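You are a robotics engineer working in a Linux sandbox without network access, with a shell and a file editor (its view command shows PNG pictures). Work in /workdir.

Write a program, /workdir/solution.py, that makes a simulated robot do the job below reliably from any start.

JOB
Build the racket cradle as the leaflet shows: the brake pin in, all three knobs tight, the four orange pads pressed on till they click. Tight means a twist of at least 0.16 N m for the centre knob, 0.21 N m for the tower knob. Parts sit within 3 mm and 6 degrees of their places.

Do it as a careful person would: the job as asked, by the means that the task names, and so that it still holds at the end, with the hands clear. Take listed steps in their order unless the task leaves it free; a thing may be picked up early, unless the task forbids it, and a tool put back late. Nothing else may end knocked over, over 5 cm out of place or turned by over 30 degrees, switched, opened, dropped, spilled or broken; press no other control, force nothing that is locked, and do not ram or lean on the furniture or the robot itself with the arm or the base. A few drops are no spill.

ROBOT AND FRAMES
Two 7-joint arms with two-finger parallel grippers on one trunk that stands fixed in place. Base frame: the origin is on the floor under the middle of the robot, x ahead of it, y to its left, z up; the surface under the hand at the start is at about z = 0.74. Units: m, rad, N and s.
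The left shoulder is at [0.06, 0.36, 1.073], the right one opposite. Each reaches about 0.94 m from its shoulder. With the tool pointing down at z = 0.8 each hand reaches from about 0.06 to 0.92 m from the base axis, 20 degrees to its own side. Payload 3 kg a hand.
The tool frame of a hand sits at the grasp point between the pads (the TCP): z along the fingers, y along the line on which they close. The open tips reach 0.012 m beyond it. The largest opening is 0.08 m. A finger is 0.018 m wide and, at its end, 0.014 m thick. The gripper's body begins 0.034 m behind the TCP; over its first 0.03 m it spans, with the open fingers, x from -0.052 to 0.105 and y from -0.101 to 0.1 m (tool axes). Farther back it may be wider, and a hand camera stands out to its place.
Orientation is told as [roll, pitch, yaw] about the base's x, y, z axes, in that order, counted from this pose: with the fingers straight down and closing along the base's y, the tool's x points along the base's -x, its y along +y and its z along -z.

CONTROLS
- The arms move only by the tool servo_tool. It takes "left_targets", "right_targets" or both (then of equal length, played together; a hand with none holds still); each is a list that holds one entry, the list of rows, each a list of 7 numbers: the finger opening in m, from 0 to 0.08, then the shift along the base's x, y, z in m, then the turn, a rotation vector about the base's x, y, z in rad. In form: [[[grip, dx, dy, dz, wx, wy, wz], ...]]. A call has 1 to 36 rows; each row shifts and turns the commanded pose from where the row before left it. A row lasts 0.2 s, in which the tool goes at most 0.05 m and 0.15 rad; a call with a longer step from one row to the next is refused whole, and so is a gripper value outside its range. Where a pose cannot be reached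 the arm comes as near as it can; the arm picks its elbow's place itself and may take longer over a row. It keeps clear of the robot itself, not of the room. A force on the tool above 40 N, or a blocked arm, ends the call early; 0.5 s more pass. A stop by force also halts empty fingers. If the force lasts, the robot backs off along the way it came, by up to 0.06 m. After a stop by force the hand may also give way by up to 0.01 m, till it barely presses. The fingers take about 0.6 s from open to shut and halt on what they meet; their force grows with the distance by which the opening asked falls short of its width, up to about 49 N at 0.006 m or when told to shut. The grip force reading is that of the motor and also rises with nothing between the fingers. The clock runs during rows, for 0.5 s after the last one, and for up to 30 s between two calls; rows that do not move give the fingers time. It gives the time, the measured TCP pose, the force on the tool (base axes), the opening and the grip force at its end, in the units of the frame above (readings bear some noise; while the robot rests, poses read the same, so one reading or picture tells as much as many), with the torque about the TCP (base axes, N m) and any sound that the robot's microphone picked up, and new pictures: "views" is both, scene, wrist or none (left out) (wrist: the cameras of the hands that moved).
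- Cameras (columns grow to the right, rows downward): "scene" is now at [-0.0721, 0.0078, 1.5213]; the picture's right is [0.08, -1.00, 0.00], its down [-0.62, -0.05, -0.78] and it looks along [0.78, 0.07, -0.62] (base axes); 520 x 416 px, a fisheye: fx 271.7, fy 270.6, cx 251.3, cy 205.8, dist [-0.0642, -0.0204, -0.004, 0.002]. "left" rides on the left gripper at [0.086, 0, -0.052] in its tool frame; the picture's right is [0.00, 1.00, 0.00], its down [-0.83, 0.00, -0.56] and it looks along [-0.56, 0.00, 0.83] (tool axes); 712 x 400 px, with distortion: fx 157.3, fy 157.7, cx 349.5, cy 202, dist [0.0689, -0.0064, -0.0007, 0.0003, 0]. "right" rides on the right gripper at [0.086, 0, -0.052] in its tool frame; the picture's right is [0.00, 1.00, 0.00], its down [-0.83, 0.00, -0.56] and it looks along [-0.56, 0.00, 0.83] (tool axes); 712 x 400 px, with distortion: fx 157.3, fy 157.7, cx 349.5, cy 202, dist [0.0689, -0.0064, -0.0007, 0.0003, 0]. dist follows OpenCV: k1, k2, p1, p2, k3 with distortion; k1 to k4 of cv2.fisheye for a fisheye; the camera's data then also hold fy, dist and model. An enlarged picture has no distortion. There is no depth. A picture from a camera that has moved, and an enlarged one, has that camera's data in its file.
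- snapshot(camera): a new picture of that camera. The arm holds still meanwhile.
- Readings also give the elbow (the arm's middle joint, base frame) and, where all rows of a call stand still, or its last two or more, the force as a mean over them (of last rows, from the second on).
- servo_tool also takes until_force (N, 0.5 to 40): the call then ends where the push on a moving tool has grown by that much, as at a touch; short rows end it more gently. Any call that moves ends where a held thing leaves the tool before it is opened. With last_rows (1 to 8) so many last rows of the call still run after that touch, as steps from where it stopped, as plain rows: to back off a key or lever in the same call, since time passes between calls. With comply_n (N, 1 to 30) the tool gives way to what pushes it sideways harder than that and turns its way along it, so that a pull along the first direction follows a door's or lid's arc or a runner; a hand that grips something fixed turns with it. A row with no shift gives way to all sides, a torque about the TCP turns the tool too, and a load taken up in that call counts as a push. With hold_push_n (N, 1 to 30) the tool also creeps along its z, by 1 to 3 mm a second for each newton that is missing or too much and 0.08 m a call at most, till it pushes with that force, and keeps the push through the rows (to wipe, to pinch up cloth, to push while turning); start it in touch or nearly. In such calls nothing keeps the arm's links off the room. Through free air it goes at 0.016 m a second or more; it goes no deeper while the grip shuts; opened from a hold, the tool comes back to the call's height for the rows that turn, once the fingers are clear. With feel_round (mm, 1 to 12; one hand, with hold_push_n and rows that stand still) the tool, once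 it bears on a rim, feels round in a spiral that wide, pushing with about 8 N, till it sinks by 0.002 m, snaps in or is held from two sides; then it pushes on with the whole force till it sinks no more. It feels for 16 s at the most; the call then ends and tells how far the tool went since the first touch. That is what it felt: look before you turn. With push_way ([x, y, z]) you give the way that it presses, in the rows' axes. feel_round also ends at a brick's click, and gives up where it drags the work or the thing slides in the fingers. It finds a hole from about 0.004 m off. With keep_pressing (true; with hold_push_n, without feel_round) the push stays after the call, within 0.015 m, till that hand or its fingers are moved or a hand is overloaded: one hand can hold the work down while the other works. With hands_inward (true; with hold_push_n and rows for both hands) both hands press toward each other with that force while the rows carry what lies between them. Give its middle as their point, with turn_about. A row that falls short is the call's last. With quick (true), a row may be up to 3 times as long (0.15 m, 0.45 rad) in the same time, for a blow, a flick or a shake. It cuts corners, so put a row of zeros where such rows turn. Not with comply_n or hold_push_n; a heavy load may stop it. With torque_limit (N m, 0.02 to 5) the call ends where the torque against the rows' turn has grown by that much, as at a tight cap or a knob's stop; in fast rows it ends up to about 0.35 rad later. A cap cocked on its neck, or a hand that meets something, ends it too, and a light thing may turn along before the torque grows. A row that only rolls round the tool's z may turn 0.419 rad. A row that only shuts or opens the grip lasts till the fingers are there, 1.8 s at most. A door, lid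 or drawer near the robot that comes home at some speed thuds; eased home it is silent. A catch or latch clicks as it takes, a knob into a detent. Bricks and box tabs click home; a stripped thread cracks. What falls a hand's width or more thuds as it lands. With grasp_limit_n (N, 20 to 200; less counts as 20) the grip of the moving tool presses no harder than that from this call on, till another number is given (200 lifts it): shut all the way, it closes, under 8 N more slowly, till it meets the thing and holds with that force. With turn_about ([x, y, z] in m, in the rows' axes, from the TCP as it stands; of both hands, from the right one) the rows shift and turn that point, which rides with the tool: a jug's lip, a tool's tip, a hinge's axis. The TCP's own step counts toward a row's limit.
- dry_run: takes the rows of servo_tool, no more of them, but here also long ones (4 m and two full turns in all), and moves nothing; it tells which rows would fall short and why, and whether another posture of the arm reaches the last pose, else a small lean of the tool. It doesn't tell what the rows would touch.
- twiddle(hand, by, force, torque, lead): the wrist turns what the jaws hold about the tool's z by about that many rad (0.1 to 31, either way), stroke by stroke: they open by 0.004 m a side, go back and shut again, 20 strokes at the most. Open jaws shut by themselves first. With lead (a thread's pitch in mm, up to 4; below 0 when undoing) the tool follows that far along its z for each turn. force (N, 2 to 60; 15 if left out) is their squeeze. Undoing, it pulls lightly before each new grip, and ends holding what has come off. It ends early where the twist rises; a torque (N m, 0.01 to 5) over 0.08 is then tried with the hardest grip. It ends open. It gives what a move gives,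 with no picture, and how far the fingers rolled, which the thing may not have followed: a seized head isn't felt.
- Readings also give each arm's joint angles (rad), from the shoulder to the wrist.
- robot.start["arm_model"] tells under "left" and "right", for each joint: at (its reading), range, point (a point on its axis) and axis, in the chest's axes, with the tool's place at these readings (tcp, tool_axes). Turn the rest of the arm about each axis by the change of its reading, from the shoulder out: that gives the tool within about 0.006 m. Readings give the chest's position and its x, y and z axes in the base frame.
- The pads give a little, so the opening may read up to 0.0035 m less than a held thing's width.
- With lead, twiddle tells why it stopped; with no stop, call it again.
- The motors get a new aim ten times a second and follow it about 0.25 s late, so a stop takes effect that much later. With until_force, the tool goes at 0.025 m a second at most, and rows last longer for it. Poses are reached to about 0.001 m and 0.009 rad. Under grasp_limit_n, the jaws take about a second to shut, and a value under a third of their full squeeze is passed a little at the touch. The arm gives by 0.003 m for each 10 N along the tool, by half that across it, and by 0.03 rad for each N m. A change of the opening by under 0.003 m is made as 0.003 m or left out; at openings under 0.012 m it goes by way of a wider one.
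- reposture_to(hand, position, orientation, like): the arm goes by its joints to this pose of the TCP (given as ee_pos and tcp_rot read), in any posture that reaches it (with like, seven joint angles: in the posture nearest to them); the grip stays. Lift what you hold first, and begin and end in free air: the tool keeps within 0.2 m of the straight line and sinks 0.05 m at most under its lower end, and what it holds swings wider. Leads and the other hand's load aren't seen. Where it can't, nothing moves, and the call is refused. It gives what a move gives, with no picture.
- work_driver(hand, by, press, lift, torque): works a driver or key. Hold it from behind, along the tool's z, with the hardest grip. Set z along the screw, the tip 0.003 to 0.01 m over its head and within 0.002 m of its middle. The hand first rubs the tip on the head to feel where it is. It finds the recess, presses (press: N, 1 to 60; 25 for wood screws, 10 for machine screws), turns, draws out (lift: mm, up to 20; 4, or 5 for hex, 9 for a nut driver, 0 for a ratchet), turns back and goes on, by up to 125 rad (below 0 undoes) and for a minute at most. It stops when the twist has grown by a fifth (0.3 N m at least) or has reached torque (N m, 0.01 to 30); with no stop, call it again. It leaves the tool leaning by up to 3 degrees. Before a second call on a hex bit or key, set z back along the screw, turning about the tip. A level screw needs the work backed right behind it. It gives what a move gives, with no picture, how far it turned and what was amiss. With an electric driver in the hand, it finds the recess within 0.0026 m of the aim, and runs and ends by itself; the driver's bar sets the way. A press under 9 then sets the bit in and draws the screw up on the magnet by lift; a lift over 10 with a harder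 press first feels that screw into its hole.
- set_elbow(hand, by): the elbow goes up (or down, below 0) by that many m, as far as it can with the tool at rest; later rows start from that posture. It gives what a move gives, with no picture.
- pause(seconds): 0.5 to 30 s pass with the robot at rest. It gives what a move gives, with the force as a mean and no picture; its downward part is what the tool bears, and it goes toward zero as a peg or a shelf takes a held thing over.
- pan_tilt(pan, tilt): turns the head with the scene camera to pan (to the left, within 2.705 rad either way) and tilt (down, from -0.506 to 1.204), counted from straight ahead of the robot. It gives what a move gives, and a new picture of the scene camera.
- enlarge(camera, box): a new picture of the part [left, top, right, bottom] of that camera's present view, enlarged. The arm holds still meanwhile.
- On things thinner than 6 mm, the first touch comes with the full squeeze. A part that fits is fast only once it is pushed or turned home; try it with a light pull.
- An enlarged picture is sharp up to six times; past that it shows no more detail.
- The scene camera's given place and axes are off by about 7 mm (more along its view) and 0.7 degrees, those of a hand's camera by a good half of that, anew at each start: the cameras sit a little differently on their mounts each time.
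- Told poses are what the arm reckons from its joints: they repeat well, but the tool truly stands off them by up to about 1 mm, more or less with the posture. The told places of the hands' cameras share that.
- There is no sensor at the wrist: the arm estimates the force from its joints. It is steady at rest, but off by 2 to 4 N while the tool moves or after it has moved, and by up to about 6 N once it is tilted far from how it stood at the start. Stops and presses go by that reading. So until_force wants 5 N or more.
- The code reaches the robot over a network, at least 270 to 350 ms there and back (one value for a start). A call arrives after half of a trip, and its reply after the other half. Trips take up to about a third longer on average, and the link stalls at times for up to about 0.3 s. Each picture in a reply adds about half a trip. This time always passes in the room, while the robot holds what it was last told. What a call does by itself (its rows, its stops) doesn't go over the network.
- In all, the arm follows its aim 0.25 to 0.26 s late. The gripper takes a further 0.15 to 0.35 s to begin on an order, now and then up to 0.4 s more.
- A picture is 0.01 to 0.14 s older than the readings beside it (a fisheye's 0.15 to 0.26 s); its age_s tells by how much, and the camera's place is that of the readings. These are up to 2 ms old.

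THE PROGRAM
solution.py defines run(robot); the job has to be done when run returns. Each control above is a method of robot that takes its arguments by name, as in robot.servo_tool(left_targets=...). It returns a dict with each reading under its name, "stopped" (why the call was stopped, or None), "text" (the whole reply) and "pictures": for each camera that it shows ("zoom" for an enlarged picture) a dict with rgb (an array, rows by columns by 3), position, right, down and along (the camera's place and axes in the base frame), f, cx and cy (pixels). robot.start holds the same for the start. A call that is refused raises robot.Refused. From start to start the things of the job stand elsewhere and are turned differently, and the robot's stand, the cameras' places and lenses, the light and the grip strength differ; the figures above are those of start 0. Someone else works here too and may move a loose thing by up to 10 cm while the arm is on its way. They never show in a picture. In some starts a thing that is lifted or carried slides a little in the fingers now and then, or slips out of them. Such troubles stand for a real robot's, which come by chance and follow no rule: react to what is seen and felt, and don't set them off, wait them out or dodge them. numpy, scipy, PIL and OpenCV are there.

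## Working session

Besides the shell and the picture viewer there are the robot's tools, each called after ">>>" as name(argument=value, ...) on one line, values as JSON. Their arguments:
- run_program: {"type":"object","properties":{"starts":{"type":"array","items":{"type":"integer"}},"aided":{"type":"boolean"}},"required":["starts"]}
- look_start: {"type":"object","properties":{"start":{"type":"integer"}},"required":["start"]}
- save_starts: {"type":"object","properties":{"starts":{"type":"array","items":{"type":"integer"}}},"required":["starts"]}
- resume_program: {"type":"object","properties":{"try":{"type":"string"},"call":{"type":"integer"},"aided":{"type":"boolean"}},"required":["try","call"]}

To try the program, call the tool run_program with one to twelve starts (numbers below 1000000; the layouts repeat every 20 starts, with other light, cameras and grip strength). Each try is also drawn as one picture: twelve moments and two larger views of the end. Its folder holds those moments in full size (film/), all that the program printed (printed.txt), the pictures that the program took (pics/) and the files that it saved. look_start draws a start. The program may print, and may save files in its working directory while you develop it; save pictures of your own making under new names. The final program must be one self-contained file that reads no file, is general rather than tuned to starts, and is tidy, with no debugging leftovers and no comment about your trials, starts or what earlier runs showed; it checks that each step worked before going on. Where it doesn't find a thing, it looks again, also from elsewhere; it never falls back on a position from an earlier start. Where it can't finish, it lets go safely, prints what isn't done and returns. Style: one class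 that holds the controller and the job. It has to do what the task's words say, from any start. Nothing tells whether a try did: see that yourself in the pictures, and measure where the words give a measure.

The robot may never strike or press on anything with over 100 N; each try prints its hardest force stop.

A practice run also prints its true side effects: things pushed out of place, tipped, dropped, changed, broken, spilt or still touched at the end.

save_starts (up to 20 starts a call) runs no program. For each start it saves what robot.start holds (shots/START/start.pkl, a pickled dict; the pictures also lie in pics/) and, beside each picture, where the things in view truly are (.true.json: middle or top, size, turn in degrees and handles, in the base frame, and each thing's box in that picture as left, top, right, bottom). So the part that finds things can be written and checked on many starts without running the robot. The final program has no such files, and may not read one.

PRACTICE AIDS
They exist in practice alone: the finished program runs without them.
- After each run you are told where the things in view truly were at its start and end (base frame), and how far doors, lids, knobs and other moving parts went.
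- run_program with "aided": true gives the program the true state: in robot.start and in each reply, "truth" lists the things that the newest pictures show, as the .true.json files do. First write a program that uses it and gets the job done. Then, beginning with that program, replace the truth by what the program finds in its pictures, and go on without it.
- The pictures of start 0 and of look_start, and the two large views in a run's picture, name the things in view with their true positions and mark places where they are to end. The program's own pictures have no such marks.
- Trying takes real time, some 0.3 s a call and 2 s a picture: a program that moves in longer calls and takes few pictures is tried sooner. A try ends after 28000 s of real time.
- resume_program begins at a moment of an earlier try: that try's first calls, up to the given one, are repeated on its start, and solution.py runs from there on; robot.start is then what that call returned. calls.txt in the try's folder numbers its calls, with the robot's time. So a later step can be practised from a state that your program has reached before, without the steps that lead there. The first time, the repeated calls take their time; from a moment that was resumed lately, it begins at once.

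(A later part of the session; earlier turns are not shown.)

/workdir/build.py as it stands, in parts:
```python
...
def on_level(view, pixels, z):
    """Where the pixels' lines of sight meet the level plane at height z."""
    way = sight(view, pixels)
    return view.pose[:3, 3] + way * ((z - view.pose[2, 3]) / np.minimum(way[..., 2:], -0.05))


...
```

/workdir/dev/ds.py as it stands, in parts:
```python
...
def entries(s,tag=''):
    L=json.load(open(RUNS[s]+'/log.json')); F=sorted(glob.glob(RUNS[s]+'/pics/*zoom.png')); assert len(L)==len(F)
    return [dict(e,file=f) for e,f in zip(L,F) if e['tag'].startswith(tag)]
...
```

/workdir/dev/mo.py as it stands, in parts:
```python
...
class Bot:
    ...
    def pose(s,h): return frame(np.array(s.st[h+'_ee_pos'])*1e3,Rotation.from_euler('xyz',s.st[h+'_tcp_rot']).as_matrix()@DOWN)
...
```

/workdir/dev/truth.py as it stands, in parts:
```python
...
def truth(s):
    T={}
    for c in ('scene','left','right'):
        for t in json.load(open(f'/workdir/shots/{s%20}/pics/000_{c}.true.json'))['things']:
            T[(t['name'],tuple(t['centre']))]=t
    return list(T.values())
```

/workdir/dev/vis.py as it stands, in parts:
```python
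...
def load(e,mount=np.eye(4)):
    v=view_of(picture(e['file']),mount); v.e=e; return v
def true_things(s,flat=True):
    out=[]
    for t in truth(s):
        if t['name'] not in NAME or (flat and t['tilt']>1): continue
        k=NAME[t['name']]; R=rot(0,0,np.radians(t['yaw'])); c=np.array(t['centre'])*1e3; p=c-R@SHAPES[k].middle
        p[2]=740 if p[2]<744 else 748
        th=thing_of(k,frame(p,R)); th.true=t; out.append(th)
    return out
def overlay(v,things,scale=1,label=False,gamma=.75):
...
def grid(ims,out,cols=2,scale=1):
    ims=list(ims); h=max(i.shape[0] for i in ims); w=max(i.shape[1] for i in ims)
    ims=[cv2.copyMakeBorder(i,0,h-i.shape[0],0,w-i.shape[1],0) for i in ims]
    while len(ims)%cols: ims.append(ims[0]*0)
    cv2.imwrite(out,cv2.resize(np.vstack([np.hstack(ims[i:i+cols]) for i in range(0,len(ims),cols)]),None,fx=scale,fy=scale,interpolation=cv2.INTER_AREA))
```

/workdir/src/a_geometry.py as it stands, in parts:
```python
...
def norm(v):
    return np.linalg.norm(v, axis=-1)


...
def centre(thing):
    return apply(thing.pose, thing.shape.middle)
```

```bash
cd /workdir; cat src/c_edges.py src/d_finding.py
```

```text
# ------------------------------------------------------------------------------------ edge fitting

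def view_of(picture, mount):
    """A picture with its camera's pose, corrected by the error found for the camera's mount."""
    axes = Rotation.from_matrix(np.array([picture['right'], picture['down'], picture['along']]).T).as_matrix()
    told = frame(np.array(picture['position']) * 1000, axes)
    rgb = np.asarray(picture['rgb'])
    tones = cv2.GaussianBlur(np.sqrt(rgb.astype(np.float32) + 4), (0, 0), 0.8)
    grain = float(np.median(norm(tones[::3, 1::3][:, :-1] - tones[::3, ::3][:, :tones[:, 1::3].shape[1] - 1])))
    return Record(rgb=rgb, tones=tones, faint=max(0.1, 2.2 * grain), told=told, pose=told @ mount, screens=[],
                  f=picture['f'], axis=np.array([picture['cx'], picture['cy']]), size=np.array(rgb.shape[1::-1]))


def project(view, points):
    local = (points - view.pose[:3, 3]) @ view.pose[:3, :3]
    return local[..., :2] / np.maximum(local[..., 2:], 5) * view.f + view.axis


def in_picture(view, pixels, border=0):
    return ((pixels >= border) & (pixels < view.size - border)).all(-1)


def sight(view, pixels):
    """The directions in which the pixels look."""
    flat = (np.asarray(pixels, float) - view.axis) / view.f
    return unit(np.concatenate([flat, np.ones(flat.shape[:-1] + (1,))], -1) @ view.pose[:3, :3].T)


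def on_level(view, pixels, z):
    """Where the pixels' lines of sight meet the level plane at height z."""
    way = sight(view, pixels)
    return view.pose[:3, 3] + way * ((z - view.pose[2, 3]) / np.minimum(way[..., 2:], -0.05))


def pixel_size(view, point):
    return norm(point - view.pose[:3, 3]) * (unit(point - view.pose[:3, 3]) @ view.pose[:3, 2]) / view.f


def visible_edges(view, thing, screens=()):
    """The edge samples of a thing that show in the view, in the thing's own frame."""
    edges, eye = thing.shape.edges, view.pose[:3, 3]
    own_eye = apply(inverse(thing.pose), eye)
    way = unit(own_eye - edges[:, :3])
    one, other = (way * edges[:, 6:9]).sum(1), (way * edges[:, 9:12]).sum(1)
    edges = edges[np.where(edges[:, 12] > 0, one * other < 0, np.maximum(one, other) > 0.1)]
    edges = edges[in_picture(view, project(view, apply(thing.pose, edges[:, :3])), 4)]
    edges = edges[~hidden(thing.shape.solids, edges[:, :3], own_eye)]
    for screen in (*view.screens, *screens):
        to_thing, to_screen = centre(thing) - eye, centre(screen) - eye
        spread = thing.shape.radius / norm(to_thing) + screen.shape.radius / norm(to_screen)
        if screen is not thing and len(edges) and norm(unit(to_thing) - unit(to_screen)) < 1.3 * spread:
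            back = inverse(screen.pose)
            edges = edges[~hidden(screen.shape.solids, apply(back @ thing.pose, edges[:, :3]), apply(back, eye))]
    return edges


def match_edges(view, pose, edges, reach):
    """Looks across each edge sample for the picture's edge, up to reach pixels away."""
    points = apply(pose, edges[:, :3])
    pixels = project(view, points)
    along = unit(project(view, points + 0.1 * edges[:, 3:6] @ pose[:3, :3].T) - pixels)
    across = along[:, ::-1] * (-1, 1)
    steps = np.arange(-reach - 1, reach + 1.01, 0.5)
    lines = pixels[:, None] + steps[:, None] * across[:, None]
    rows = [cv2.remap(view.tones, (lines + side * along[:, None]).astype(np.float32), None, cv2.INTER_LINEAR,
                      borderMode=cv2.BORDER_REPLICATE) for side in (-1.5, 0, 1.5)]
    mean = sum(rows) / 3
    slope = norm(mean[:, 2:] - mean[:, :-2])
    peak = (slope[:, 1:-1] > slope[:, :-2]) & (slope[:, 1:-1] >= slope[:, 2:])
    strength = np.maximum(slope[:, 1:-1] - norm(rows[2] - rows[0])[:, 2:-2] * 0.6, 0) * peak
    steps = steps[2:-2]
    best = (np.minimum(strength, 1.2) * np.exp(-(steps / reach) ** 2)).argmax(1)
    before, at, after = (slope[np.arange(len(best)), best + i] for i in range(3))
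    miss = steps[best] + np.clip(0.25 * (before - after) / np.minimum(before - 2 * at + after, -1e-6), -0.5, 0.5)
    weight = np.clip(strength[np.arange(len(best)), best] / view.faint - 0.5, 0, 2) / 2
    return Record(points=points, pixels=pixels, across=across, miss=miss, weight=weight)


def edge_support(view, thing, screens=(), slack=1.2):
    """How many of a thing's edge samples the picture bears out, and how many should show."""
    edges = visible_edges(view, thing, screens)
    if len(edges) < 8:
        return 0.0, max(len(edges), 1)
    match = match_edges(view, thing.pose, edges, round(2 * slack))
    return float((np.minimum(2 * match.weight, 1) * np.exp(-(match.miss / slack) ** 2 / 2)).sum()), len(edges)


def pull(view, match, about, reach):
    """Weighted equations that move a thing's edges onto those of the picture: a shift and a turn about a point."""
    axes = view.pose[:3, :3]
    depth = (match.points - view.pose[:3, 3]) @ axes[:, 2]
    flat = (match.pixels - view.axis) / view.f
    slope = np.c_[match.across, -(match.across * flat).sum(1)] @ axes.T * (view.f / depth)[:, None]
    weight = match.weight / (1 + (match.miss / max(0.5, reach / 3)) ** 2)
    weight = np.sqrt(weight * 60 / (60 + weight.sum())) / max(0.4, reach / 4)
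    return np.c_[slope, cross(match.points - about, slope)] * weight[:, None], match.miss * weight


def refine(views, thing, doubt, reaches, screens=(), axes=np.eye(3)):
    """Fits a thing's pose to the edges in the views.

    doubt holds how far the present pose may be off: three shifts and three turns along the given axes.
    """
    prior = np.kron(np.eye(2), axes.T) / np.array(doubt, float)[:, None]
    moved = np.zeros(6)
    for index, reach in enumerate(reaches):
        if index % 3 == 0:
            samples = [(view, visible_edges(view, thing, screens)) for view in views]
        about = centre(thing)
        parts = [pull(view, match_edges(view, thing.pose, edges, reach), about, reach)
                 for view, edges in samples if len(edges)]
        step = np.linalg.lstsq(np.vstack([prior] + [a for a, _ in parts]),
                               np.concatenate([-prior @ moved] + [b for _, b in parts]), rcond=None)[0]
        thing.pose = shifted(turned(thing.pose, step[3:], about), step[:3])
        moved += step


def fit_mount(views, things, mount, reaches):
    """Fits the camera's place on its hand, and the level places of the things, to views from all round."""
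    doubt = np.r_[[5] * 3, [0.008] * 3, [30, 30, 0.05, 1e-3, 1e-3, 1] * len(things)]
    moved = np.r_[mount[:3, 3], rotvec(mount[:3, :3]), np.zeros(6 * len(things))]
    for reach in reaches:
        rows, misses = [np.diag(1 / doubt)], [-moved / doubt]
        for view, (index, thing) in itertools.product(views, enumerate(things, 1)):
            edges = visible_edges(view, thing, things)
            if len(edges):
                match = match_edges(view, thing.pose, edges, reach)
                slopes, miss = pull(view, match, centre(thing), reach)
                row = np.zeros((len(miss), len(doubt)))
                row[:, 6 * index:6 * index + 6] = slopes
                row[:, :6] = -pull(view, match, view.pose[:3, 3], reach)[0] @ np.kron(np.eye(2), view.pose[:3, :3])
                rows.append(row)
                misses.append(miss)
        step = np.linalg.lstsq(np.vstack(rows), np.concatenate(misses), rcond=None)[0]
        moved += step
        mount = mount @ frame(step[:3], rot(*step[3:6]))
        for view in views:
            view.pose = view.told @ mount
        for thing, part in zip(things, step[6:].reshape(-1, 6)):
            thing.pose = shifted(turned(thing.pose, part[3:], centre(thing)), part[:3])
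    return mount


# ---------------------------------------------------------------------------------- finding things

TABLE_TINT = np.array([0.13, 0.27])


def tints(rgb):
    """log(red / green) and log(green / blue) of each pixel, and its lightness."""
    level = np.log(cv2.GaussianBlur(rgb.astype(np.float32), (0, 0), 1.0) + 6)
    return level[..., :2] - level[..., 1:], level[..., 1]


def table_tint(view):
    """The tint of the bare table in this camera, against which all colours are told."""
    values = tints(view.rgb)[0][(view.rgb.max(2) < 248) & (view.rgb[..., 1] > 90)][::7]
    tint = TABLE_TINT
    for width in (0.13, 0.1, 0.07, 0.05, 0.04):
        near = values[norm(values - tint) < width]
        tint = np.median(near, 0) if len(near) > 30 else tint
    return tint


def colour_masks(view, tint):
    values, light = tints(view.rgb)
    red, yellow = values[..., 0] - tint[0], values[..., 1] - tint[1]
    light = light - np.percentile(light[::4, ::4], 80)
    glare = (view.rgb[..., 1] > 248) & (view.rgb[..., 2] < 238)
    plain = (red + yellow < -0.11) & (yellow < -0.06) & (yellow > -0.4) & (red > -0.22) & ~glare
    green = (red < -0.17 - 0.2 * np.maximum(yellow - 0.4, 0)) & (yellow > -0.13)
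    return {'green': green,
            'blue': (yellow < -0.36) & (red < 0),
            'yellow': (yellow > 0.22) & (red < 0.1 + 0.05 * yellow) & ~green,
            'orange': (red > 0.27) & (red + yellow > 0.68) & (red < 0.45 + 0.4 * yellow) & (light > -2),
            'red': (red > 0.5) & (red > 0.45 + 0.4 * yellow),
            'wood': (red > 0.11) & (red < 0.36) & (yellow > 0.05) & (yellow < 0.55),
            'table': (np.abs(red) < 0.075) & (np.abs(yellow) < 0.085) & ~plain | glare,
            'black': plain & (light < -0.2) | (light < -1.5) & (np.abs(red) < 0.17) & (np.abs(yellow) < 0.33),
            'white': plain & (light > -0.8), 'grey': plain, 'paper': plain, 'metal': plain}


def outline(view, thing, canvas, value, colour=None, origin=(0, 0), scale=1.0):
    """Paints the thing's solids, or those of one colour, as the view shows them."""
    for solid in thing.shape.solids:
        if colour in (None, solid.colour):
            corners = apply(thing.pose, solid.corners)
            if ((corners - view.pose[:3, 3]) @ view.pose[:3, 2]).max() > 5:
                pixels = np.clip((project(view, corners) - origin) * scale, -4000, 4000)
                cv2.fillConvexPoly(canvas, cv2.convexHull((pixels * 8).astype(np.int32)), value, cv2.LINE_8, 3)
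    return canvas


def floor_at(point, things):
    """The height of the table, tray or base plate under a point."""
    height = TABLE
    for thing in things:
        if thing.kind in ('tray', 'base'):
            plate = thing.shape.solids[0].corners.max(0)
            if (np.abs(apply(inverse(thing.pose), point)[:2]) < plate[:2]).all():
                height = max(height, thing.pose[2, 3] + plate[2])
    return height


def resting(shape, axes, spot, things):
    """The pose in which a shape with these axes rests with its middle over the spot."""
    place = np.r_[spot[:2], 0] - axes @ shape.middle
    place[2] = floor_at(np.r_[spot[:2], TABLE], things) - (shape.corners @ axes[2]).min()
    return frame(place, axes)


def resting_on_sight(view, shape, axes, pixel, things):
    pose = resting(shape, axes, on_level(view, pixel, TABLE + 20), things)
    for _ in range(2):
        pose = resting(shape, axes, on_level(view, pixel, apply(pose, shape.middle)[2]), things)
    return pose


def rest_axes(shape, step):
    for index, (rest, period) in enumerate(shape.rests):
        for yaw in np.arange(0, max(period, 1e-3) - 1e-6, step):
            yield index, rot(0, 0, yaw) @ rest


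def outline_guesses(view, kind, blob, evidence, things):
    """Slides the outline of every resting pose over a patch of colour, and rates the best overlap of each."""
    shape = SHAPES[kind]
    colours = sorted({solid.colour for solid in shape.solids}, key=lambda colour: colour != shape.colour)
    spot = on_level(view, blob.middle, TABLE + 15)
    span = shape.radius / pixel_size(view, spot)
    scale = min(1.0, max(22 / span, 0.8 * pixel_size(view, spot) / (1 if kind == 'pin' else 4)))
    origin = blob.box[:2] - 1.7 * span
    size = ((blob.box[2:] + 3.4 * span) * scale).astype(int) + 2
    warp = np.c_[np.eye(2), -origin] * scale
    window = np.dstack([cv2.warpAffine(evidence(colour), warp, tuple(size)) for colour in colours])
    guesses = []
    for rest, axes in rest_axes(shape, 0.175 if kind in ('pin', 'bar', 'leaflet', 'tray') else 0.26):
        thing = thing_of(kind, resting_on_sight(view, shape, axes, blob.middle, things))
        pixels = project(view, apply(thing.pose, shape.corners))
        corner, extent = pixels.min(0), np.minimum((np.ptp(pixels, axis=0) * scale).astype(int) + 2, size)
        label = np.zeros(extent[::-1], np.uint8)
        for index, colour in enumerate(colours, 1):
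            outline(view, thing, label, index, colour, corner, scale)
        stamp = np.dstack([label == index + 1 for index in range(len(colours))]).astype(np.float32)
        _, overlap, _, at = cv2.minMaxLoc(cv2.matchTemplate(window, stamp, cv2.TM_CCORR))
        if overlap > 0.2 * (label == 1).sum():
            pixel = project(view, centre(thing)) + origin + np.array(at) / scale - corner
            thing.pose, thing.rest, thing.score = resting_on_sight(view, shape, axes, pixel, things), rest, overlap
            guesses.append(thing)
    return guesses


def reaches_for(view, thing, doubt):
    """Search widths in pixels that narrow down from a doubt in mm."""
    widest = np.clip(doubt / pixel_size(view, centre(thing)), 3, 24)
    return [int(round(reach)) for reach in np.geomspace(widest, 2, 6)]


def rate(view, thing, things):
    """Rates a pose by the share of its edges that the picture bears out and by the colour within its outline."""
    found, expected = edge_support(view, thing, things, max(1.2, 0.3 / pixel_size(view, centre(thing))))
    area = outline(view, thing, np.zeros(view.size[::-1] // 2, np.uint8), 1, thing.shape.colour, scale=0.5)
    for other in (*view.screens, *things):
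        if other is not thing and other.kind not in ('tray', 'base', 'leaflet') and centre(other)[2] > centre(thing)[2]:
            outline(view, other, area, 0, scale=0.5)
    filled = view.masks[thing.shape.colour][::2, ::2][:area.shape[0], :area.shape[1]][area > 0]
    thing.score = found / (expected + 6) * min(1.0, 0.25 + filled.sum() / (len(filled) + 1))
    return thing.score


def settle(view, thing, things, doubt=3.0):
    """Fits a thing as resting flat and, if it is loose, as leaning too; keeps the clearly better fit."""
    refine([view], thing, [2 * doubt, 2 * doubt, 0.4, 0.003, 0.003, 0.3], reaches_for(view, thing, doubt), things)
    if rate(view, thing, things) > 0.2 and thing.kind not in FIXTURES:
        free = Record(**vars(thing))
        others = [other for other in things if other is not thing]
        refine([view], free, [5, 5, 4, 0.25, 0.25, 0.3], reaches_for(view, free, doubt), others)
        if rate(view, free, others) > thing.score + 0.04:
            thing.pose, thing.score = free.pose, free.score
    return thing.score


def best_fit(view, guesses, things):
    """Of the guesses with the best outlines, refines those whose edges agree most and returns the best."""
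    guesses = sorted(guesses, key=lambda thing: -thing.score)
    first = {thing.rest: thing for thing in guesses[::-1] if thing.score > 0.6 * guesses[0].score}
    guesses = [thing for thing in guesses[:24] if thing.score > 0.8 * guesses[0].score]
    rough = {}
    for thing in guesses:
        found, expected = edge_support(view, thing, things, max(1.5, 1.0 / pixel_size(view, centre(thing))))
        rough[id(thing)] = found / (expected + 6) + 0.5 * thing.score / guesses[0].score
    finalists = {id(thing): thing for thing in (*sorted(guesses, key=lambda t: -rough[id(t)])[:4], *first.values())}
    doubt = max(3.0, 0.08 * guesses[0].shape.radius)
    return max(finalists.values(), key=lambda thing: settle(view, thing, things, doubt))


def detect(view, kind, things, bounds, least=0.42):
    """Finds the things of a kind that the view shows on the table, apart from those already known."""
    shape, found = SHAPES[kind], []
    taken = np.zeros(view.size[::-1], np.uint8)
    for thing in (*view.screens, *things):
        if thing.kind != 'tray' or kind == 'tray':
            outline(view, thing, taken, 1, 'yellow' if thing.kind == 'base' and kind == 'pin' else
                    None if thing.kind != 'base' or shape.colour == 'green' else 'metal')
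    grid = np.stack(np.meshgrid(np.arange(0, view.size[0], 4), np.arange(0, view.size[1], 4)), -1)
    ground = on_level(view, grid, TABLE + 10)[..., :2]
    on_table = ((ground > bounds[0] - 25) & (ground < bounds[1] + 25)).all(-1).astype(np.uint8)
    on_table = cv2.resize(on_table, tuple(view.size), interpolation=cv2.INTER_NEAREST)
    spent = np.zeros_like(taken)

    def evidence(colour):
        weight = (0.5, -0.1) if colour == 'metal' else (1.0, -0.3 if colour in ('wood', 'paper') else -1.0)
        return np.where(covered, 0, np.where(view.masks[colour] & (on_table > 0), *weight)).astype(np.float32)

    for _ in range(2 * shape.count + 4):
        covered = cv2.dilate(taken, np.ones((3, 3))) > 0
        mask = (view.masks[shape.colour] & ~covered & (on_table > spent)).astype(np.uint8)
        mask = cv2.morphologyEx(cv2.morphologyEx(mask, cv2.MORPH_OPEN, np.ones((3, 3))), cv2.MORPH_CLOSE, np.ones((5, 5)))
        count, labels, stats, middles = cv2.connectedComponentsWithStats(mask)
        ground = on_level(view, middles[1:], TABLE + 15) if count > 1 else []
        sizes = [area * pixel_size(view, spot) ** 2 * (sight(view, middle) @ view.pose[:3, 2]) / shape.area
                 for area, spot, middle in zip(stats[1:, 4], ground, middles[1:])]
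        fitting = [index for index, size in enumerate(sizes, 1) if 0.2 < size < 7 and stats[index, 4] > 20]
        if not fitting or len(found) > shape.count:
            break
        index = min(fitting, key=lambda i: abs(np.log(sizes[i - 1])))
        blob = Record(middle=middles[index], box=stats[index, :4])
        guesses = outline_guesses(view, kind, blob, evidence, things)
        best = best_fit(view, guesses, [*things, *found]) if guesses else None
        if best and best.score > least:
            found.append(best)
            taken |= cv2.dilate(outline(view, best, np.zeros_like(taken), 1), np.ones((3, 3)))
        if not best or best.score <= least or sizes[index - 1] < 1.3:
            spent[labels == index] = 1
    return sorted(found, key=lambda thing: -thing.score)


def table_bounds(views):
    """The table's nearest and farthest x and y, from the table-coloured cells of a level grid."""
    cells = np.stack(np.meshgrid(np.arange(150, 1500, 5.0), np.arange(-1000, 1000, 5.0), TABLE, indexing='ij'), -1)[:, :, 0]
    seen = np.zeros(cells.shape[:2], np.uint8)
    for view in views:
        seen |= cv2.remap((view.masks['table'] | view.masks['wood'] & False).astype(np.uint8),
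                          project(view, cells).astype(np.float32), None, cv2.INTER_NEAREST)
    seen = cv2.morphologyEx(seen, cv2.MORPH_OPEN, np.ones((5, 5)))
    _, labels, stats, _ = cv2.connectedComponentsWithStats(seen)
    table = labels == 1 + stats[1:, 4].argmax()
    rows, columns = (np.flatnonzero(table.sum(axis) > 0.2 * table.sum(axis).max()) for axis in (1, 0))
    return np.array([cells[rows[0], columns[0], :2], cells[rows[-1], columns[-1], :2]])
```

```bash
cd /workdir; cat dev/mo.py dev/vis.py dev/ds.py dev/truth.py dev/t1.py dev/t6.py; cat solution.py
```

```text
"""light motion layer for experiments (mm, 4x4 poses)"""
import numpy as np, cv2, json
from types import SimpleNamespace as Record
from scipy.spatial.transform import Rotation
DOWN=np.diag([-1.,1,-1])
def rot(x,y=None,z=None): return cv2.Rodrigues(np.array(x if y is None else (x,y,z),float))[0]
def rotvec(R): return Rotation.from_matrix(R).as_rotvec()
def frame(p=(0,0,0),R=np.eye(3)):
    T=np.eye(4); T[:3,:3]=R; T[:3,3]=p; return T
def apply(T,P): return np.asarray(P,float)@T[:3,:3].T+T[:3,3]
def shifted(T,d): return frame(T[:3,3]+d,T[:3,:3])
def Y(a,tilt=0): return rot(0,0,np.radians(a))@DOWN@rot(0,np.radians(tilt),0)
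def chain(m,s):
    C=np.array(s['chest axes']).T; c=np.array(s['chest position'])
    ax=np.array(m['axis'])@C.T; ax/=np.linalg.norm(ax,axis=1)[:,None]
    K=np.cross(np.eye(3),ax[:,None])
    return Record(at=np.array(m['at']),lim=np.array(m['range']),pt=(np.array(m['point'])@C.T+c)*1e3,ax=ax,K=K,K2=K@K,
        tool=frame((C@m['tcp']+c)*1e3,Rotation.from_matrix(C@np.array(m['tool_axes']).T).as_matrix()))
def fk(a,q):
    d=(q-a.at)[:,None,None]; E=np.eye(3)+np.sin(d)*a.K+(1-np.cos(d))*a.K2
    R=np.eye(3); t=np.zeros(3); P=np.zeros((7,3)); A=np.zeros((7,3))
    for i in range(7):
        P[i]=R@a.pt[i]+t; A[i]=R@a.ax[i]; R=R@E[i]; t=P[i]-R@a.pt[i]
    return frame(t,R)@a.tool,P,A
def ik(a,T,q,it=8):
    for _ in range(it):
        B,P,A=fk(a,q); D=T[:3,:3]@B[:3,:3].T; e=np.r_[(T[:3,3]-B[:3,3])/1e3,(D-D.T)[[2,0,1],[1,2,0]]/2]
        if np.abs(e).max()<3e-4: return q if q[3]>.6 and (q>a.lim[:,0]+.05).all() and (q<a.lim[:,1]-.05).all() else None
        J=np.c_[np.cross(A,B[:3,3]-P)/1e3,A]; dq=J@np.linalg.solve(J.T@J+1e-4*np.eye(6),e)
        q=q+dq/max(1,np.abs(dq).max()/.4)
def between(A,B,step=48,wind=0):
    c=np.cross(A[:3,2],B[:3,2]); s=np.linalg.norm(c); sw=c/max(s,1e-9)*np.arctan2(s,A[:3,2]@B[:3,2])
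    D=A[:3,:3].T@rot(-sw)@B[:3,:3]; tw=np.arctan2(D[1,0],D[0,0]); tw-=wind*np.sign(tw)*2*np.pi
    d=B[:3,3]-A[:3,3]; n=max(1,int(np.ceil(max(np.linalg.norm(d)/step,np.hypot(tw,np.linalg.norm(sw))/.145))))
    return [frame(A[:3,3]+t*d,rot(t*sw)@A[:3,:3]@rot(0,0,t*tw)) for t in np.arange(1,n+1)/n]
class Bot:
    def __init__(s,robot,S0=None):
        s.robot=robot; s.st=dict(robot.start); S0=S0 or robot.start
        s.arm={h:chain(S0['arm_model'][h],S0) for h in('left','right')}
        s.cmd={h:s.pose(h) for h in s.arm}; s.grip={h:80 for h in s.arm}; s.n=0; s.log=[]; s.verbose=False
    def call(s,name,**kw):
        r=getattr(s.robot,name)(**kw); s.st.update(r); s.n+=1; return r
    def pose(s,h): return frame(np.array(s.st[h+'_ee_pos'])*1e3,Rotation.from_euler('xyz',s.st[h+'_tcp_rot']).as_matrix()@DOWN)
    def q(s,h): return np.array(s.st[h+'_joint angles'])
    def route(s,h,goals,step=48):
        T=s.cmd[h]; q=s.q(h); out=[]
        for G in goals:
            for wind in (0,1):
                L=between(T,G,step,wind); k=q
                for P in L:
                    k=ik(s.arm[h],P,k)
                    if k is None: break
                else: break
            else: return None
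            out+=L+[G]; T=G; q=k
        return out[:-1]
    def play(s,h,L,grip=None,tag='',**kw):
        if grip is not None: s.grip[h]=grip
        for i in range(0,len(L),36):
            rows=[]
            for P in L[i:i+36]:
                T=s.cmd[h]; rows.append([s.grip[h]/1e3,*map(float,(P[:3,3]-T[:3,3])/1e3),*map(float,rotvec(P[:3,:3]@T[:3,:3].T))]); s.cmd[h]=P
            r=s.call('servo_tool',**{h+'_targets':[rows]},**kw)
            if r['stopped'] or np.abs(s.pose(h)-s.cmd[h]).max()>2.5 or 'hold_push_n' in kw: s.cmd[h]=s.pose(h); break
        if s.verbose or tag: s.say(tag,r,h)
        return r
    def say(s,tag,r,h):
        ex=[l for l in r['text'].split('\n') if not l.startswith(('left','right','clock','chest','head'))]
        print(s.n,tag,r.get('clock'),r.get(h+'_ee_pos'),r.get(h+'_tcp_rot'),'F',r.get(h+'_force'),'T',r.get(h+'_torque'),'w',r.get(h+'_gripper_width'),[e[:260] for e in ex])
    def go(s,h,*goals,step=48,**kw):
        L=s.route(h,goals,step)
        return None if L is None else s.play(h,L,**kw)
    def jaws(s,h,g,**kw): return s.play(h,[s.cmd[h]],g,**kw)
    def zoom(s,h,box,tag=''):
        r=s.call('enlarge',camera=h,box=[int(round(v)) for v in box]); s.log.append(dict(n=s.n,tag=tag,hand=h,tool=s.pose(h).tolist(),width=s.st[h+'_gripper_width'],box=[int(round(v)) for v in box])); return r
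    def zoomat(s,h,P,z,tag=''):
        T=s.pose(h); v=np.array([[0,1,0],[-.826,0,-.5635],[-.5635,0,.826]])@(apply(np.linalg.inv(T),P)-[86,0,-52])
        x=v[:2]/v[2]; r2=min(x@x,5); u=x*(1+.0689*r2-.0064*r2*r2)*157.5+[349.5,202]; hw=np.array([356,200])/z
        u=np.clip(u,hw,[712,400]-hw); return s.zoom(h,[*(u-hw),*(u+hw)],tag)
    def save(s): json.dump(s.log,open('log.json','w'))
"""offline helpers: loads src pieces, data set views, truth things, overlays"""
import sys,glob,json,time
sys.path.insert(0,'/workdir/dev')
exec(compile(''.join(open(f).read() for f in sorted(glob.glob('/workdir/src/*.py'))),'/workdir/build.py','exec'))
open('/workdir/build.py','w').write(''.join(open(f).read() for f in sorted(glob.glob('/workdir/src/*.py'))))
from ds import *
from truth import truth
NAME={'cradle base':'base','thrust ring':'ring','turntable bar':'bar','brake pin':'pin','tower block':'block','shoulder arm':'arm','head support':'support','centre knob':'centre knob','tower knob':'tower knob','shoulder pad':'pad'}
def picture(f):
    j=json.load(open(f.replace('.png','.json'))); j['rgb']=np.ascontiguousarray(cv2.imread(f)[:,:,::-1]); return j
def load(e,mount=np.eye(4)):
    v=view_of(picture(e['file']),mount); v.e=e; return v
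def true_things(s,flat=True):
    out=[]
    for t in truth(s):
        if t['name'] not in NAME or (flat and t['tilt']>1): continue
        k=NAME[t['name']]; R=rot(0,0,np.radians(t['yaw'])); c=np.array(t['centre'])*1e3; p=c-R@SHAPES[k].middle
        p[2]=740 if p[2]<744 else 748
        th=thing_of(k,frame(p,R)); th.true=t; out.append(th)
    return out
def overlay(v,things,scale=1,label=False,gamma=.75):
    im=np.ascontiguousarray(cv2.resize((255*(v.rgb/255)**gamma).astype(np.uint8),None,fx=scale,fy=scale,interpolation=cv2.INTER_CUBIC)[:,:,::-1])
    for t in things:
        E=visible_edges(v,t,things)
        if not len(E): continue
        m=match_edges(v,t.pose,E,2)
        for u,w,d in zip(m.pixels,m.weight,m.miss):
            cv2.circle(im,tuple(int(x) for x in ((u+.5)*scale-.5)*16),14,(255,255,0) if w>.2 and abs(d)<1.2 else (255,0,255),-1,cv2.LINE_AA,4)
        if label:
            u=project(v,centre(t))*scale; cv2.putText(im,t.kind[:7]+(' %.2f'%t.score if hasattr(t,'score') else ''),(int(u[0])+8,int(u[1])),0,.42,(0,0,0),3); cv2.putText(im,t.kind[:7]+(' %.2f'%t.score if hasattr(t,'score') else ''),(int(u[0])+8,int(u[1])),0,.42,(255,255,255),1)
    return im
def grid(ims,out,cols=2,scale=1):
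    ims=list(ims); h=max(i.shape[0] for i in ims); w=max(i.shape[1] for i in ims)
    ims=[cv2.copyMakeBorder(i,0,h-i.shape[0],0,w-i.shape[1],0) for i in ims]
    while len(ims)%cols: ims.append(ims[0]*0)
    cv2.imwrite(out,cv2.resize(np.vstack([np.hstack(ims[i:i+cols]) for i in range(0,len(ims),cols)]),None,fx=scale,fy=scale,interpolation=cv2.INTER_AREA))
import json,glob
RUNS={int(r.split('start')[1]):r for r in sorted(glob.glob('/workdir/runs/009_*')+glob.glob('/workdir/runs/010_*'))}
def entries(s,tag=''):
    L=json.load(open(RUNS[s]+'/log.json')); F=sorted(glob.glob(RUNS[s]+'/pics/*zoom.png')); assert len(L)==len(F)
    return [dict(e,file=f) for e,f in zip(L,F) if e['tag'].startswith(tag)]
def files(s,tag): return [e['file'] for e in entries(s,tag)]
import json,glob,numpy as np
def truth(s):
    T={}
    for c in ('scene','left','right'):
        for t in json.load(open(f'/workdir/shots/{s%20}/pics/000_{c}.true.json'))['things']:
            T[(t['name'],tuple(t['centre']))]=t
    return list(T.values())
from vis import *
import pickle
M={}
for s in RUNS:
    for h in ('left','right'):
        t0=time.time()
        V=[load(e) for e in entries(s,'calib') if e['hand']==h]
        if not V: continue
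        c=np.array(V[0].e['tool'])[:2,3]
        near=lambda:[t for t in true_things(s) if norm(centre(t)[:2]-c)<170 and t.kind not in('pin',)]
        m=fit_mount(V,[t for t in near() if t.kind in('block','ring','arm','support')],np.eye(4),[24,20,16,12,10,8,6,5,4,3])
        T=near(); m=fit_mount(V,T,m,[5,4,3,3,2,2,2])
        sup=[np.sum([edge_support(v,t,T) for v in V],0) for t in T]
        d=np.array([centre(t)[:2]-np.array(t.true['centre'][:2])*1e3 for t in T])
        if h=='right': print(s,h[0],len(V),m[:3,3].round(1),(rotvec(m[:3,:3])*1e3).round(1),'off',d.mean(0).round(1),'sd',d.std(0).round(1),' '.join('%s%.2f'%(t.kind[0],a/b) for t,(a,b) in zip(T,sup)))
        M[s,h]=(m,[(t.kind,t.pose) for t in T])
pickle.dump(M,open('/workdir/dev/mounts.pkl','wb'))
ims=[]
for s in (1,9,13):
    m,T=M[s,'right']; T=[thing_of(*t) for t in T]
    for tag in ('shoulder pad','tower knob','centre knob'):
        v=load(entries(s,tag)[0],m)
        for t in T: refine([v],t,[2,2,.1,.001,.001,.3],[8,6,4,3,2,2],T)
        ims.append(overlay(v,T,1.5)[120:480,300:780])
grid(ims,'/tmp/a.png',3)
from vis import *
ims=[]
def prep(e,tint=None,m=np.eye(4)):
    v=load(e,m); v.tint=table_tint(v) if tint is None else tint; v.masks=colour_masks(v,v.tint); return v
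for s in RUNS:
    E=[e for e in entries(s) if e['tag']=='survey wide']; V=[prep(e) for e in E]; t0=time.time()
    B=table_bounds(V); T=[]; v=V[-1]
    for k in ('leaflet','tray','base','bar'): T+=detect(v,k,T,B,.25)
    print(s,[v.tint.round(2).tolist() for v in V[:2]],B.ravel(),(B[1]-B[0]),[(t.kind,round(t.score,2)) for t in T],'%.1fs'%(time.time()-t0))
    ims.append(overlay(v,T,1,True))
grid(ims,'/tmp/a.png',3,.8)
import sys,os,time,re
sys.path.insert(0,'/workdir/dev')
from mo import *
from truth import truth
def run(robot):
    t0=time.time(); seed=int(re.search(r'start(\d+)',os.getcwd()).group(1)); T=truth(seed); rng=np.random.default_rng(seed); b=Bot(robot)
    def station(h,p):
        b.go(h,shifted(b.cmd[h],[0,0,max(0,1090-b.cmd[h][2,3])]),frame(p,Y(0)))
    def of(n,k=1): return sorted([t for t in T if t['name']==n],key=lambda t:-t['tilt']+rng.random())[:k]
    def mean(*n): return np.mean([t['centre'] for t in T if t['name'] in n],0)*1e3
    def tray(h,c):
        station(h,(min(c[0]+10,720),c[1],1090)); b.zoomat(h,(c[0],c[1],750),1.9,'survey tray')
        p=np.array([min(c[0],740),c[1],890])
        for a in (-100,0,100) if h=='left' else (100,0,-100):
            if b.go(h,frame(p,Y(a))) is not None: b.zoomat(h,(p[0],p[1],730),1.8,'calib')
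    def look(h,t,dz=110,zs=(2,5),span=150):
        P=np.array(t['centre'])*1e3; P[2]=min(P[2],760)
        for a in [*rng.uniform(-span,span,8),-180,-150,150]:
            R=Y(a); G=frame(P-R@[60,0,dz],R); z=max(b.cmd[h][2,3],G[2,3])
            if b.go(h,shifted(b.cmd[h],[0,0,z-b.cmd[h][2,3]]),shifted(G,[0,0,z-G[2,3]]),G) is not None:
                for k in zs: b.zoomat(h,P,k,t['name'])
                return
    station('right',(460,-300,1100)); b.zoom('right',[0,0,712,400],'survey wide')
    station('left',(480,200,1100)); b.zoom('left',[0,0,712,400],'survey wide')
    c=(mean('cradle base')+mean('turntable bar'))/2
    station('left',(min(c[0],700),c[1],1090)); b.zoomat('left',(c[0],c[1],750),1.7,'survey middle')
    look('left',of('turntable bar')[0],170,(1.6,),25)
    look('left',of('cradle base')[0],140,(2,))
    tray('left',mean('shoulder arm')-[40,0,0])
    look('left',of('shoulder arm')[0],120,(2,),100)
    look('left',of('head support')[0],110,(2,4))
    b.go('left',shifted(b.cmd['left'],[0,0,100]),frame((330,430,1120),Y(0)))
    tray('right',mean('centre knob','tower knob','tower block','shoulder pad','thrust ring','brake pin'))
    for n in ('brake pin','shoulder pad','tower knob','tower block','thrust ring','centre knob'):
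        look('right',of(n)[0],110,(2,5) if n in('brake pin',) else (3.5,),90)
    b.save(); print('real',round(time.time()-t0))
```

View /workdir/start0/pics/000_scene.png

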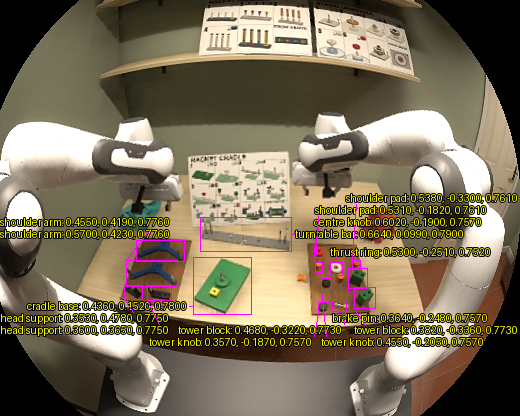

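```bash
cd /workdir; python3 - <<'E'
import sys; sys.path.insert(0,'dev')
from truth import truth
for t in truth(0): print({k:v for k,v in t.items() if k!='box'})
E
tail -8 runs/007_start0/calls.txt | cut -c1-200; sed -n 78,84p runs/007_start0/calls.txt | cut -c1-200; ls runs/007_start0 runs/008_start0; tail -5 runs/007_start0/printed.txt | cut -c1-400
```

```text
{'name': 'cradle base', 'centre': [0.436, 0.152, 0.78], 'size': [0.2, 0.12, 0.079], 'yaw': 160.0, 'tilt': 0, 'foot_top_z': [0.74, 0.819]}
{'name': 'thrust ring', 'centre': [0.53, -0.251, 0.752], 'size': [0.046, 0.044, 0.009], 'yaw': -79.0, 'tilt': 0, 'foot_top_z': [0.748, 0.757]}
{'name': 'turntable bar', 'centre': [0.664, 0.099, 0.79], 'size': [0.36, 0.045, 0.1], 'yaw': -96.0, 'tilt': 0, 'foot_top_z': [0.74, 0.84]}
{'name': 'brake pin', 'centre': [0.364, -0.248, 0.757], 'size': [0.018, 0.018, 0.057], 'yaw': -17.0, 'tilt': 91, 'foot_top_z': [0.748, 0.767]}
{'name': 'tower block', 'centre': [0.382, -0.336, 0.773], 'size': [0.046, 0.032, 0.05], 'yaw': 118.0, 'tilt': 0, 'foot_top_z': [0.748, 0.798]}
{'name': 'shoulder arm', 'centre': [0.57, 0.423, 0.776], 'size': [0.09, 0.198, 0.056], 'yaw': 2.0, 'tilt': 0, 'foot_top_z': [0.748, 0.804]}
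{'name': 'head support', 'centre': [0.353, 0.478, 0.775], 'size': [0.069, 0.026, 0.054], 'yaw': 69.0, 'tilt': 0, 'foot_top_z': [0.748, 0.802]}
{'name': 'tower block', 'centre': [0.468, -0.322, 0.773], 'size': [0.046, 0.032, 0.05], 'yaw': 57.0, 'tilt': 0, 'foot_top_z': [0.748, 0.798]}
{'name': 'shoulder arm', 'centre': [0.455, 0.419, 0.776], 'size': [0.09, 0.198, 0.056], 'yaw': 2.0, 'tilt': 0, 'foot_top_z': [0.748, 0.804]}
{'name': 'head support', 'centre': [0.36, 0.365, 0.775], 'size': [0.069, 0.026, 0.054], 'yaw': -88.0, 'tilt': 0, 'foot_top_z': [0.748, 0.802]}
{'name': 'centre knob', 'centre': [0.602, -0.19, 0.757], 'size': [0.038, 0.038, 0.018], 'yaw': 90.0, 'tilt': 0, 'foot_top_z': [0.748, 0.766]}
{'name': 'tower knob', 'centre': [0.455, -0.205, 0.757], 'size': [0.032, 0.032, 0.018], 'yaw': 90.0, 'tilt': 0, 'foot_top_z': [0.748, 0.766]}
{'name': 'shoulder pad', 'centre': [0.482, -0.12, 0.752], 'size': [0.024, 0.024, 0.027], 'yaw': -9.0, 'tilt': 90, 'foot_top_z': [0.737, 0.766]}
{'name': 'shoulder pad', 'centre': [0.531, -0.182, 0.761], 'size': [0.024, 0.024, 0.027], 'yaw': -109.0, 'tilt': 0, 'foot_top_z': [0.748, 0.775]}
{'name': 'tower knob', 'centre': [0.357, -0.187, 0.757], 'size': [0.032, 0.032, 0.018], 'yaw': 65.0, 'tilt': 0, 'foot_top_z': [0.748, 0.766]}
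{'name': 'shoulder pad', 'centre': [0.538, -0.33, 0.761], 'size': [0.024, 0.024, 0.027], 'yaw': 127.0, 'tilt': 0, 'foot_top_z': [0.748, 0.775]}
77 172.7 s snapshot
78 174.7 s servo_tool
79 175.0 s snapshot
80 241.0 s twiddle
81 241.3 s snapshot
82 280.9 s twiddle
83 281.2 s snapshot
84 281.7 s enlarge
78 174.7 s servo_tool
79 175.0 s snapshot
80 241.0 s twiddle
81 241.3 s snapshot
82 280.9 s twiddle
83 281.2 s snapshot
84 281.7 s enlarge
runs/007_start0:
calls.txt
film
film.png
pics
printed.txt
solution.py

runs/008_start0:
calls.txt
film
film.png
pics
printed.txt
solution.py
    {'name': 'centre knob', 'centre': [0.436, 0.152, 0.811], 'yaw': -54.0, 'tilt': 0, 'foot_top_z': [0.802, 0.82]}
17 twiddle 280.9 [0.4358, 0.1521, 0.8168] [-0.002, 0.0, 0.172] F [-1.3, -0.3, -0.1] T [0.04, -0.03, 0.11] w 0.0538 0.0 True ['fingers rolled: 5.568', 'strokes: 4', 'stopped: the twist at the wrist rose to the torque asked for']
    {'name': 'cradle base', 'centre': [0.436, 0.152, 0.78], 'yaw': 160.0, 'tilt': 0, 'foot_top_z': [0.74, 0.819]}
    {'name': 'turntable bar', 'centre': [0.436, 0.152, 0.839], 'yaw': -20.0, 'tilt': 0, 'foot_top_z': [0.789, 0.889]}
    {'name': 'centre knob', 'centre': [0.436, 0.152, 0.81], 'yaw': -12.0, 'tilt': 0, 'foot_top_z': [0.801, 0.819]}
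```

```bash
cd /workdir/dev; cat > t7.py <<'E'
from vis import *
import pickle
M=pickle.load(open('mounts.pkl','rb'))
ims=[]
for s in (0,5,13):
    for tag in ('survey wide','survey mid'):
        e=[e for e in entries(s,tag) if e['hand']=='left'][0]
        v=load(e,M[s,'left'][0]); ims.append(overlay(v,true_things(s),1))
        print(s,tag,v.pose[:3,3].round(),v.f)
grid(ims,'/tmp/a.png',2,1)
E
python3 t7.py
```

```text
Traceback (most recent call last):
  File "/workdir/dev/t7.py", line 8, in <module>
    v=load(e,M[s,'left'][0]); ims.append(overlay(v,true_things(s),1))
             ~^^^^^^^^^^
KeyError: (0, 'left')
```

```bash
cd /workdir/dev; python3 - <<'E'
import pickle
from ds import *
M=pickle.load(open('mounts.pkl','rb')); print(sorted(M))
for s in (0,5): print([(e['hand'][0],e['tag']) for e in entries(s)])
E
sed -i 's/for s in (0,5,13)/for s in (1,5,13)/' t7.py; python3 t7.py
```

```text
[(1, 'left'), (1, 'right'), (2, 'left'), (2, 'right'), (3, 'left'), (3, 'right'), (5, 'left'), (5, 'right'), (6, 'left'), (6, 'right'), (7, 'left'), (7, 'right'), (8, 'left'), (8, 'right'), (9, 'left'), (9, 'right'), (11, 'left'), (11, 'right'), (13, 'left'), (13, 'right'), (15, 'left'), (15, 'right'), (17, 'left'), (17, 'right')]
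[('r', 'survey wide'), ('r', 'survey mid'), ('l', 'survey wide'), ('l', 'survey mid'), ('l', 'survey wide'), ('l', 'survey mid'), ('l', 'turntable bar'), ('l', 'turntable bar'), ('l', 'cradle base'), ('l', 'shoulder arm'), ('l', 'head support'), ('l', 'head support'), ('r', 'brake pin'), ('r', 'brake pin'), ('r', 'shoulder pad'), ('r', 'tower knob'), ('r', 'tower knob'), ('r', 'tower block'), ('r', 'thrust ring'), ('r', 'thrust ring'), ('r', 'centre knob')]
[('r', 'survey wide'), ('l', 'survey wide'), ('l', 'survey middle'), ('l', 'turntable bar'), ('l', 'cradle base'), ('l', 'survey tray'), ('l', 'calib'), ('l', 'calib'), ('l', 'calib'), ('l', 'shoulder arm'), ('l', 'head support'), ('l', 'head support'), ('r', 'survey tray'), ('r', 'calib'), ('r', 'calib'), ('r', 'brake pin'), ('r', 'brake pin'), ('r', 'shoulder pad'), ('r', 'tower knob'), ('r', 'tower block'), ('r', 'thrust ring'), ('r', 'centre knob')]
1 survey wide [ 391.  194. 1155.] 169.7
1 survey mid [ 588.  124. 1145.] 282.2
5 survey wide [ 388.  202. 1158.] 169.7
5 survey mid [ 440.  144. 1148.] 282.0
13 survey wide [ 396.  204. 1157.] 169.7
13 survey mid [ 616.   91. 1147.] 276.9
```

View /tmp/a.png

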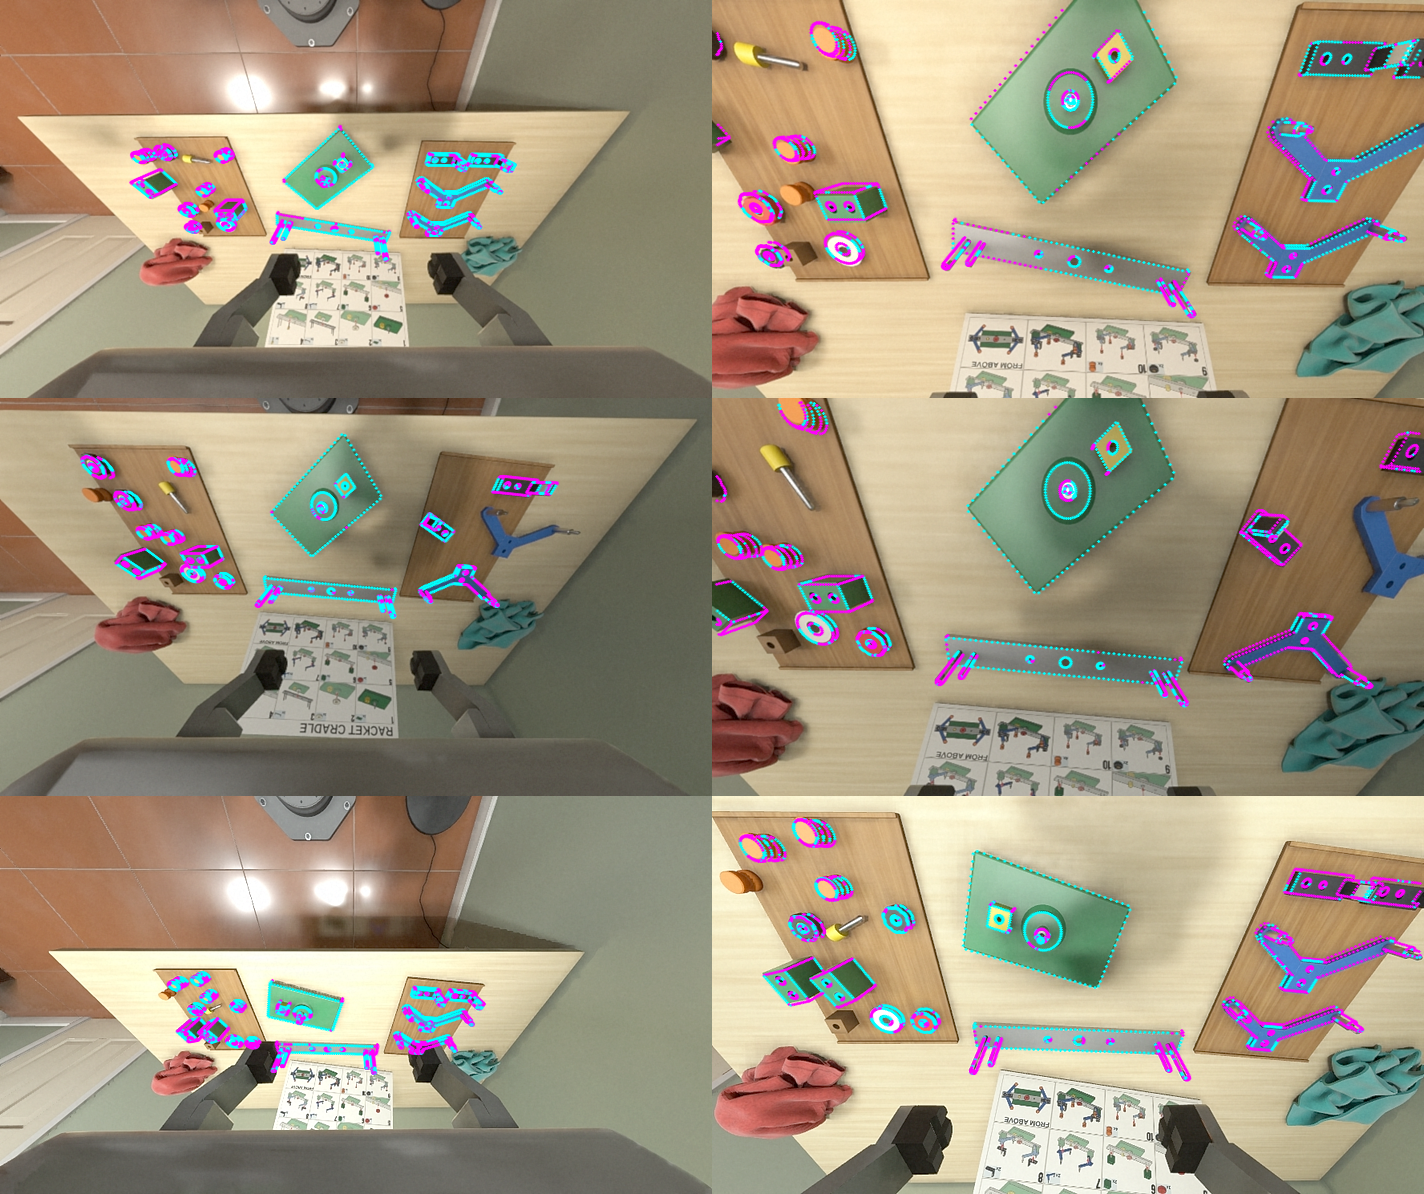

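```bash
cd /workdir/dev; cat > t7.py <<'E'
from vis import *
import pickle
M=pickle.load(open('mounts.pkl','rb'))
for s,P in ((1,[(253,314),(493,324)]),(5,[(223,305),(458,324)]),(13,[(289,275),(514,306)])):
    e=[e for e in entries(s,'survey mid') if e['hand']=='left'][0]
    v=load(e,M[s,'left'][0]); Q=on_level(v,P,740); bar=[t for t in true_things(s) if t.kind=='bar'][0]
    print(s,Q.round(),norm(Q[1]-Q[0]),centre(bar).round(),bar.true['yaw'])
# right hand's wide pictures, and the bar looks
ims=[]
for s in (1,5,13):
    ims.append(overlay(load(entries(s,'survey wide')[0]),[],1)); ims.append(overlay(load(entries(s,'turntable bar')[0]),[],1))
grid(ims,'/tmp/a.png',2,1)
E
python3 t7.py
```

```text
1 [[883. -58. 740.]
 [906. 375. 740.]] 432.9687313832936 [775. 134. 790.] -103.0
5 [[725. -90. 740.]
 [768. 333. 740.]] 425.32031489612797 [639. 140. 790.] -96.0
13 [[ 980.  -38.  740.]
 [1075.  433.  740.]] 480.0508788959876 [899. 112. 790.] -93.0Traceback (most recent call last):
  File "/workdir/dev/t7.py", line 11, in <module>
    ims.append(overlay(load(entries(s,'survey wide')[0]),[],1)); ims.append(overlay(load(entries(s,'turntable bar')[0]),[],1))
                                                                                         ~~~~~~~~~~~~~~~~~~~~~~~~~~^^^
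IndexError: list index out of range
```

```bash
cd /workdir/dev; cat > t7.py <<'E'
from vis import *
ims=[]
for s in (1,5,13):
    for h in (0,1):
        v=load(entries(s,'survey wide')[h]); ims.append(cv2.resize(overlay(v,[],1)[170:398,200:560],None,fx=2,fy=2,interpolation=cv2.INTER_CUBIC)); print(s,h,v.pose[:3,3].round())
grid(ims,'/tmp/a.png',2,1)
E
python3 t7.py
```

```text
1 0 [ 373. -300. 1152.]
1 1 [ 394.  200. 1151.]
5 0 [ 373. -300. 1152.]
5 1 [ 393.  199. 1152.]
13 0 [ 374. -300. 1152.]
13 1 [ 394.  200. 1151.]
```

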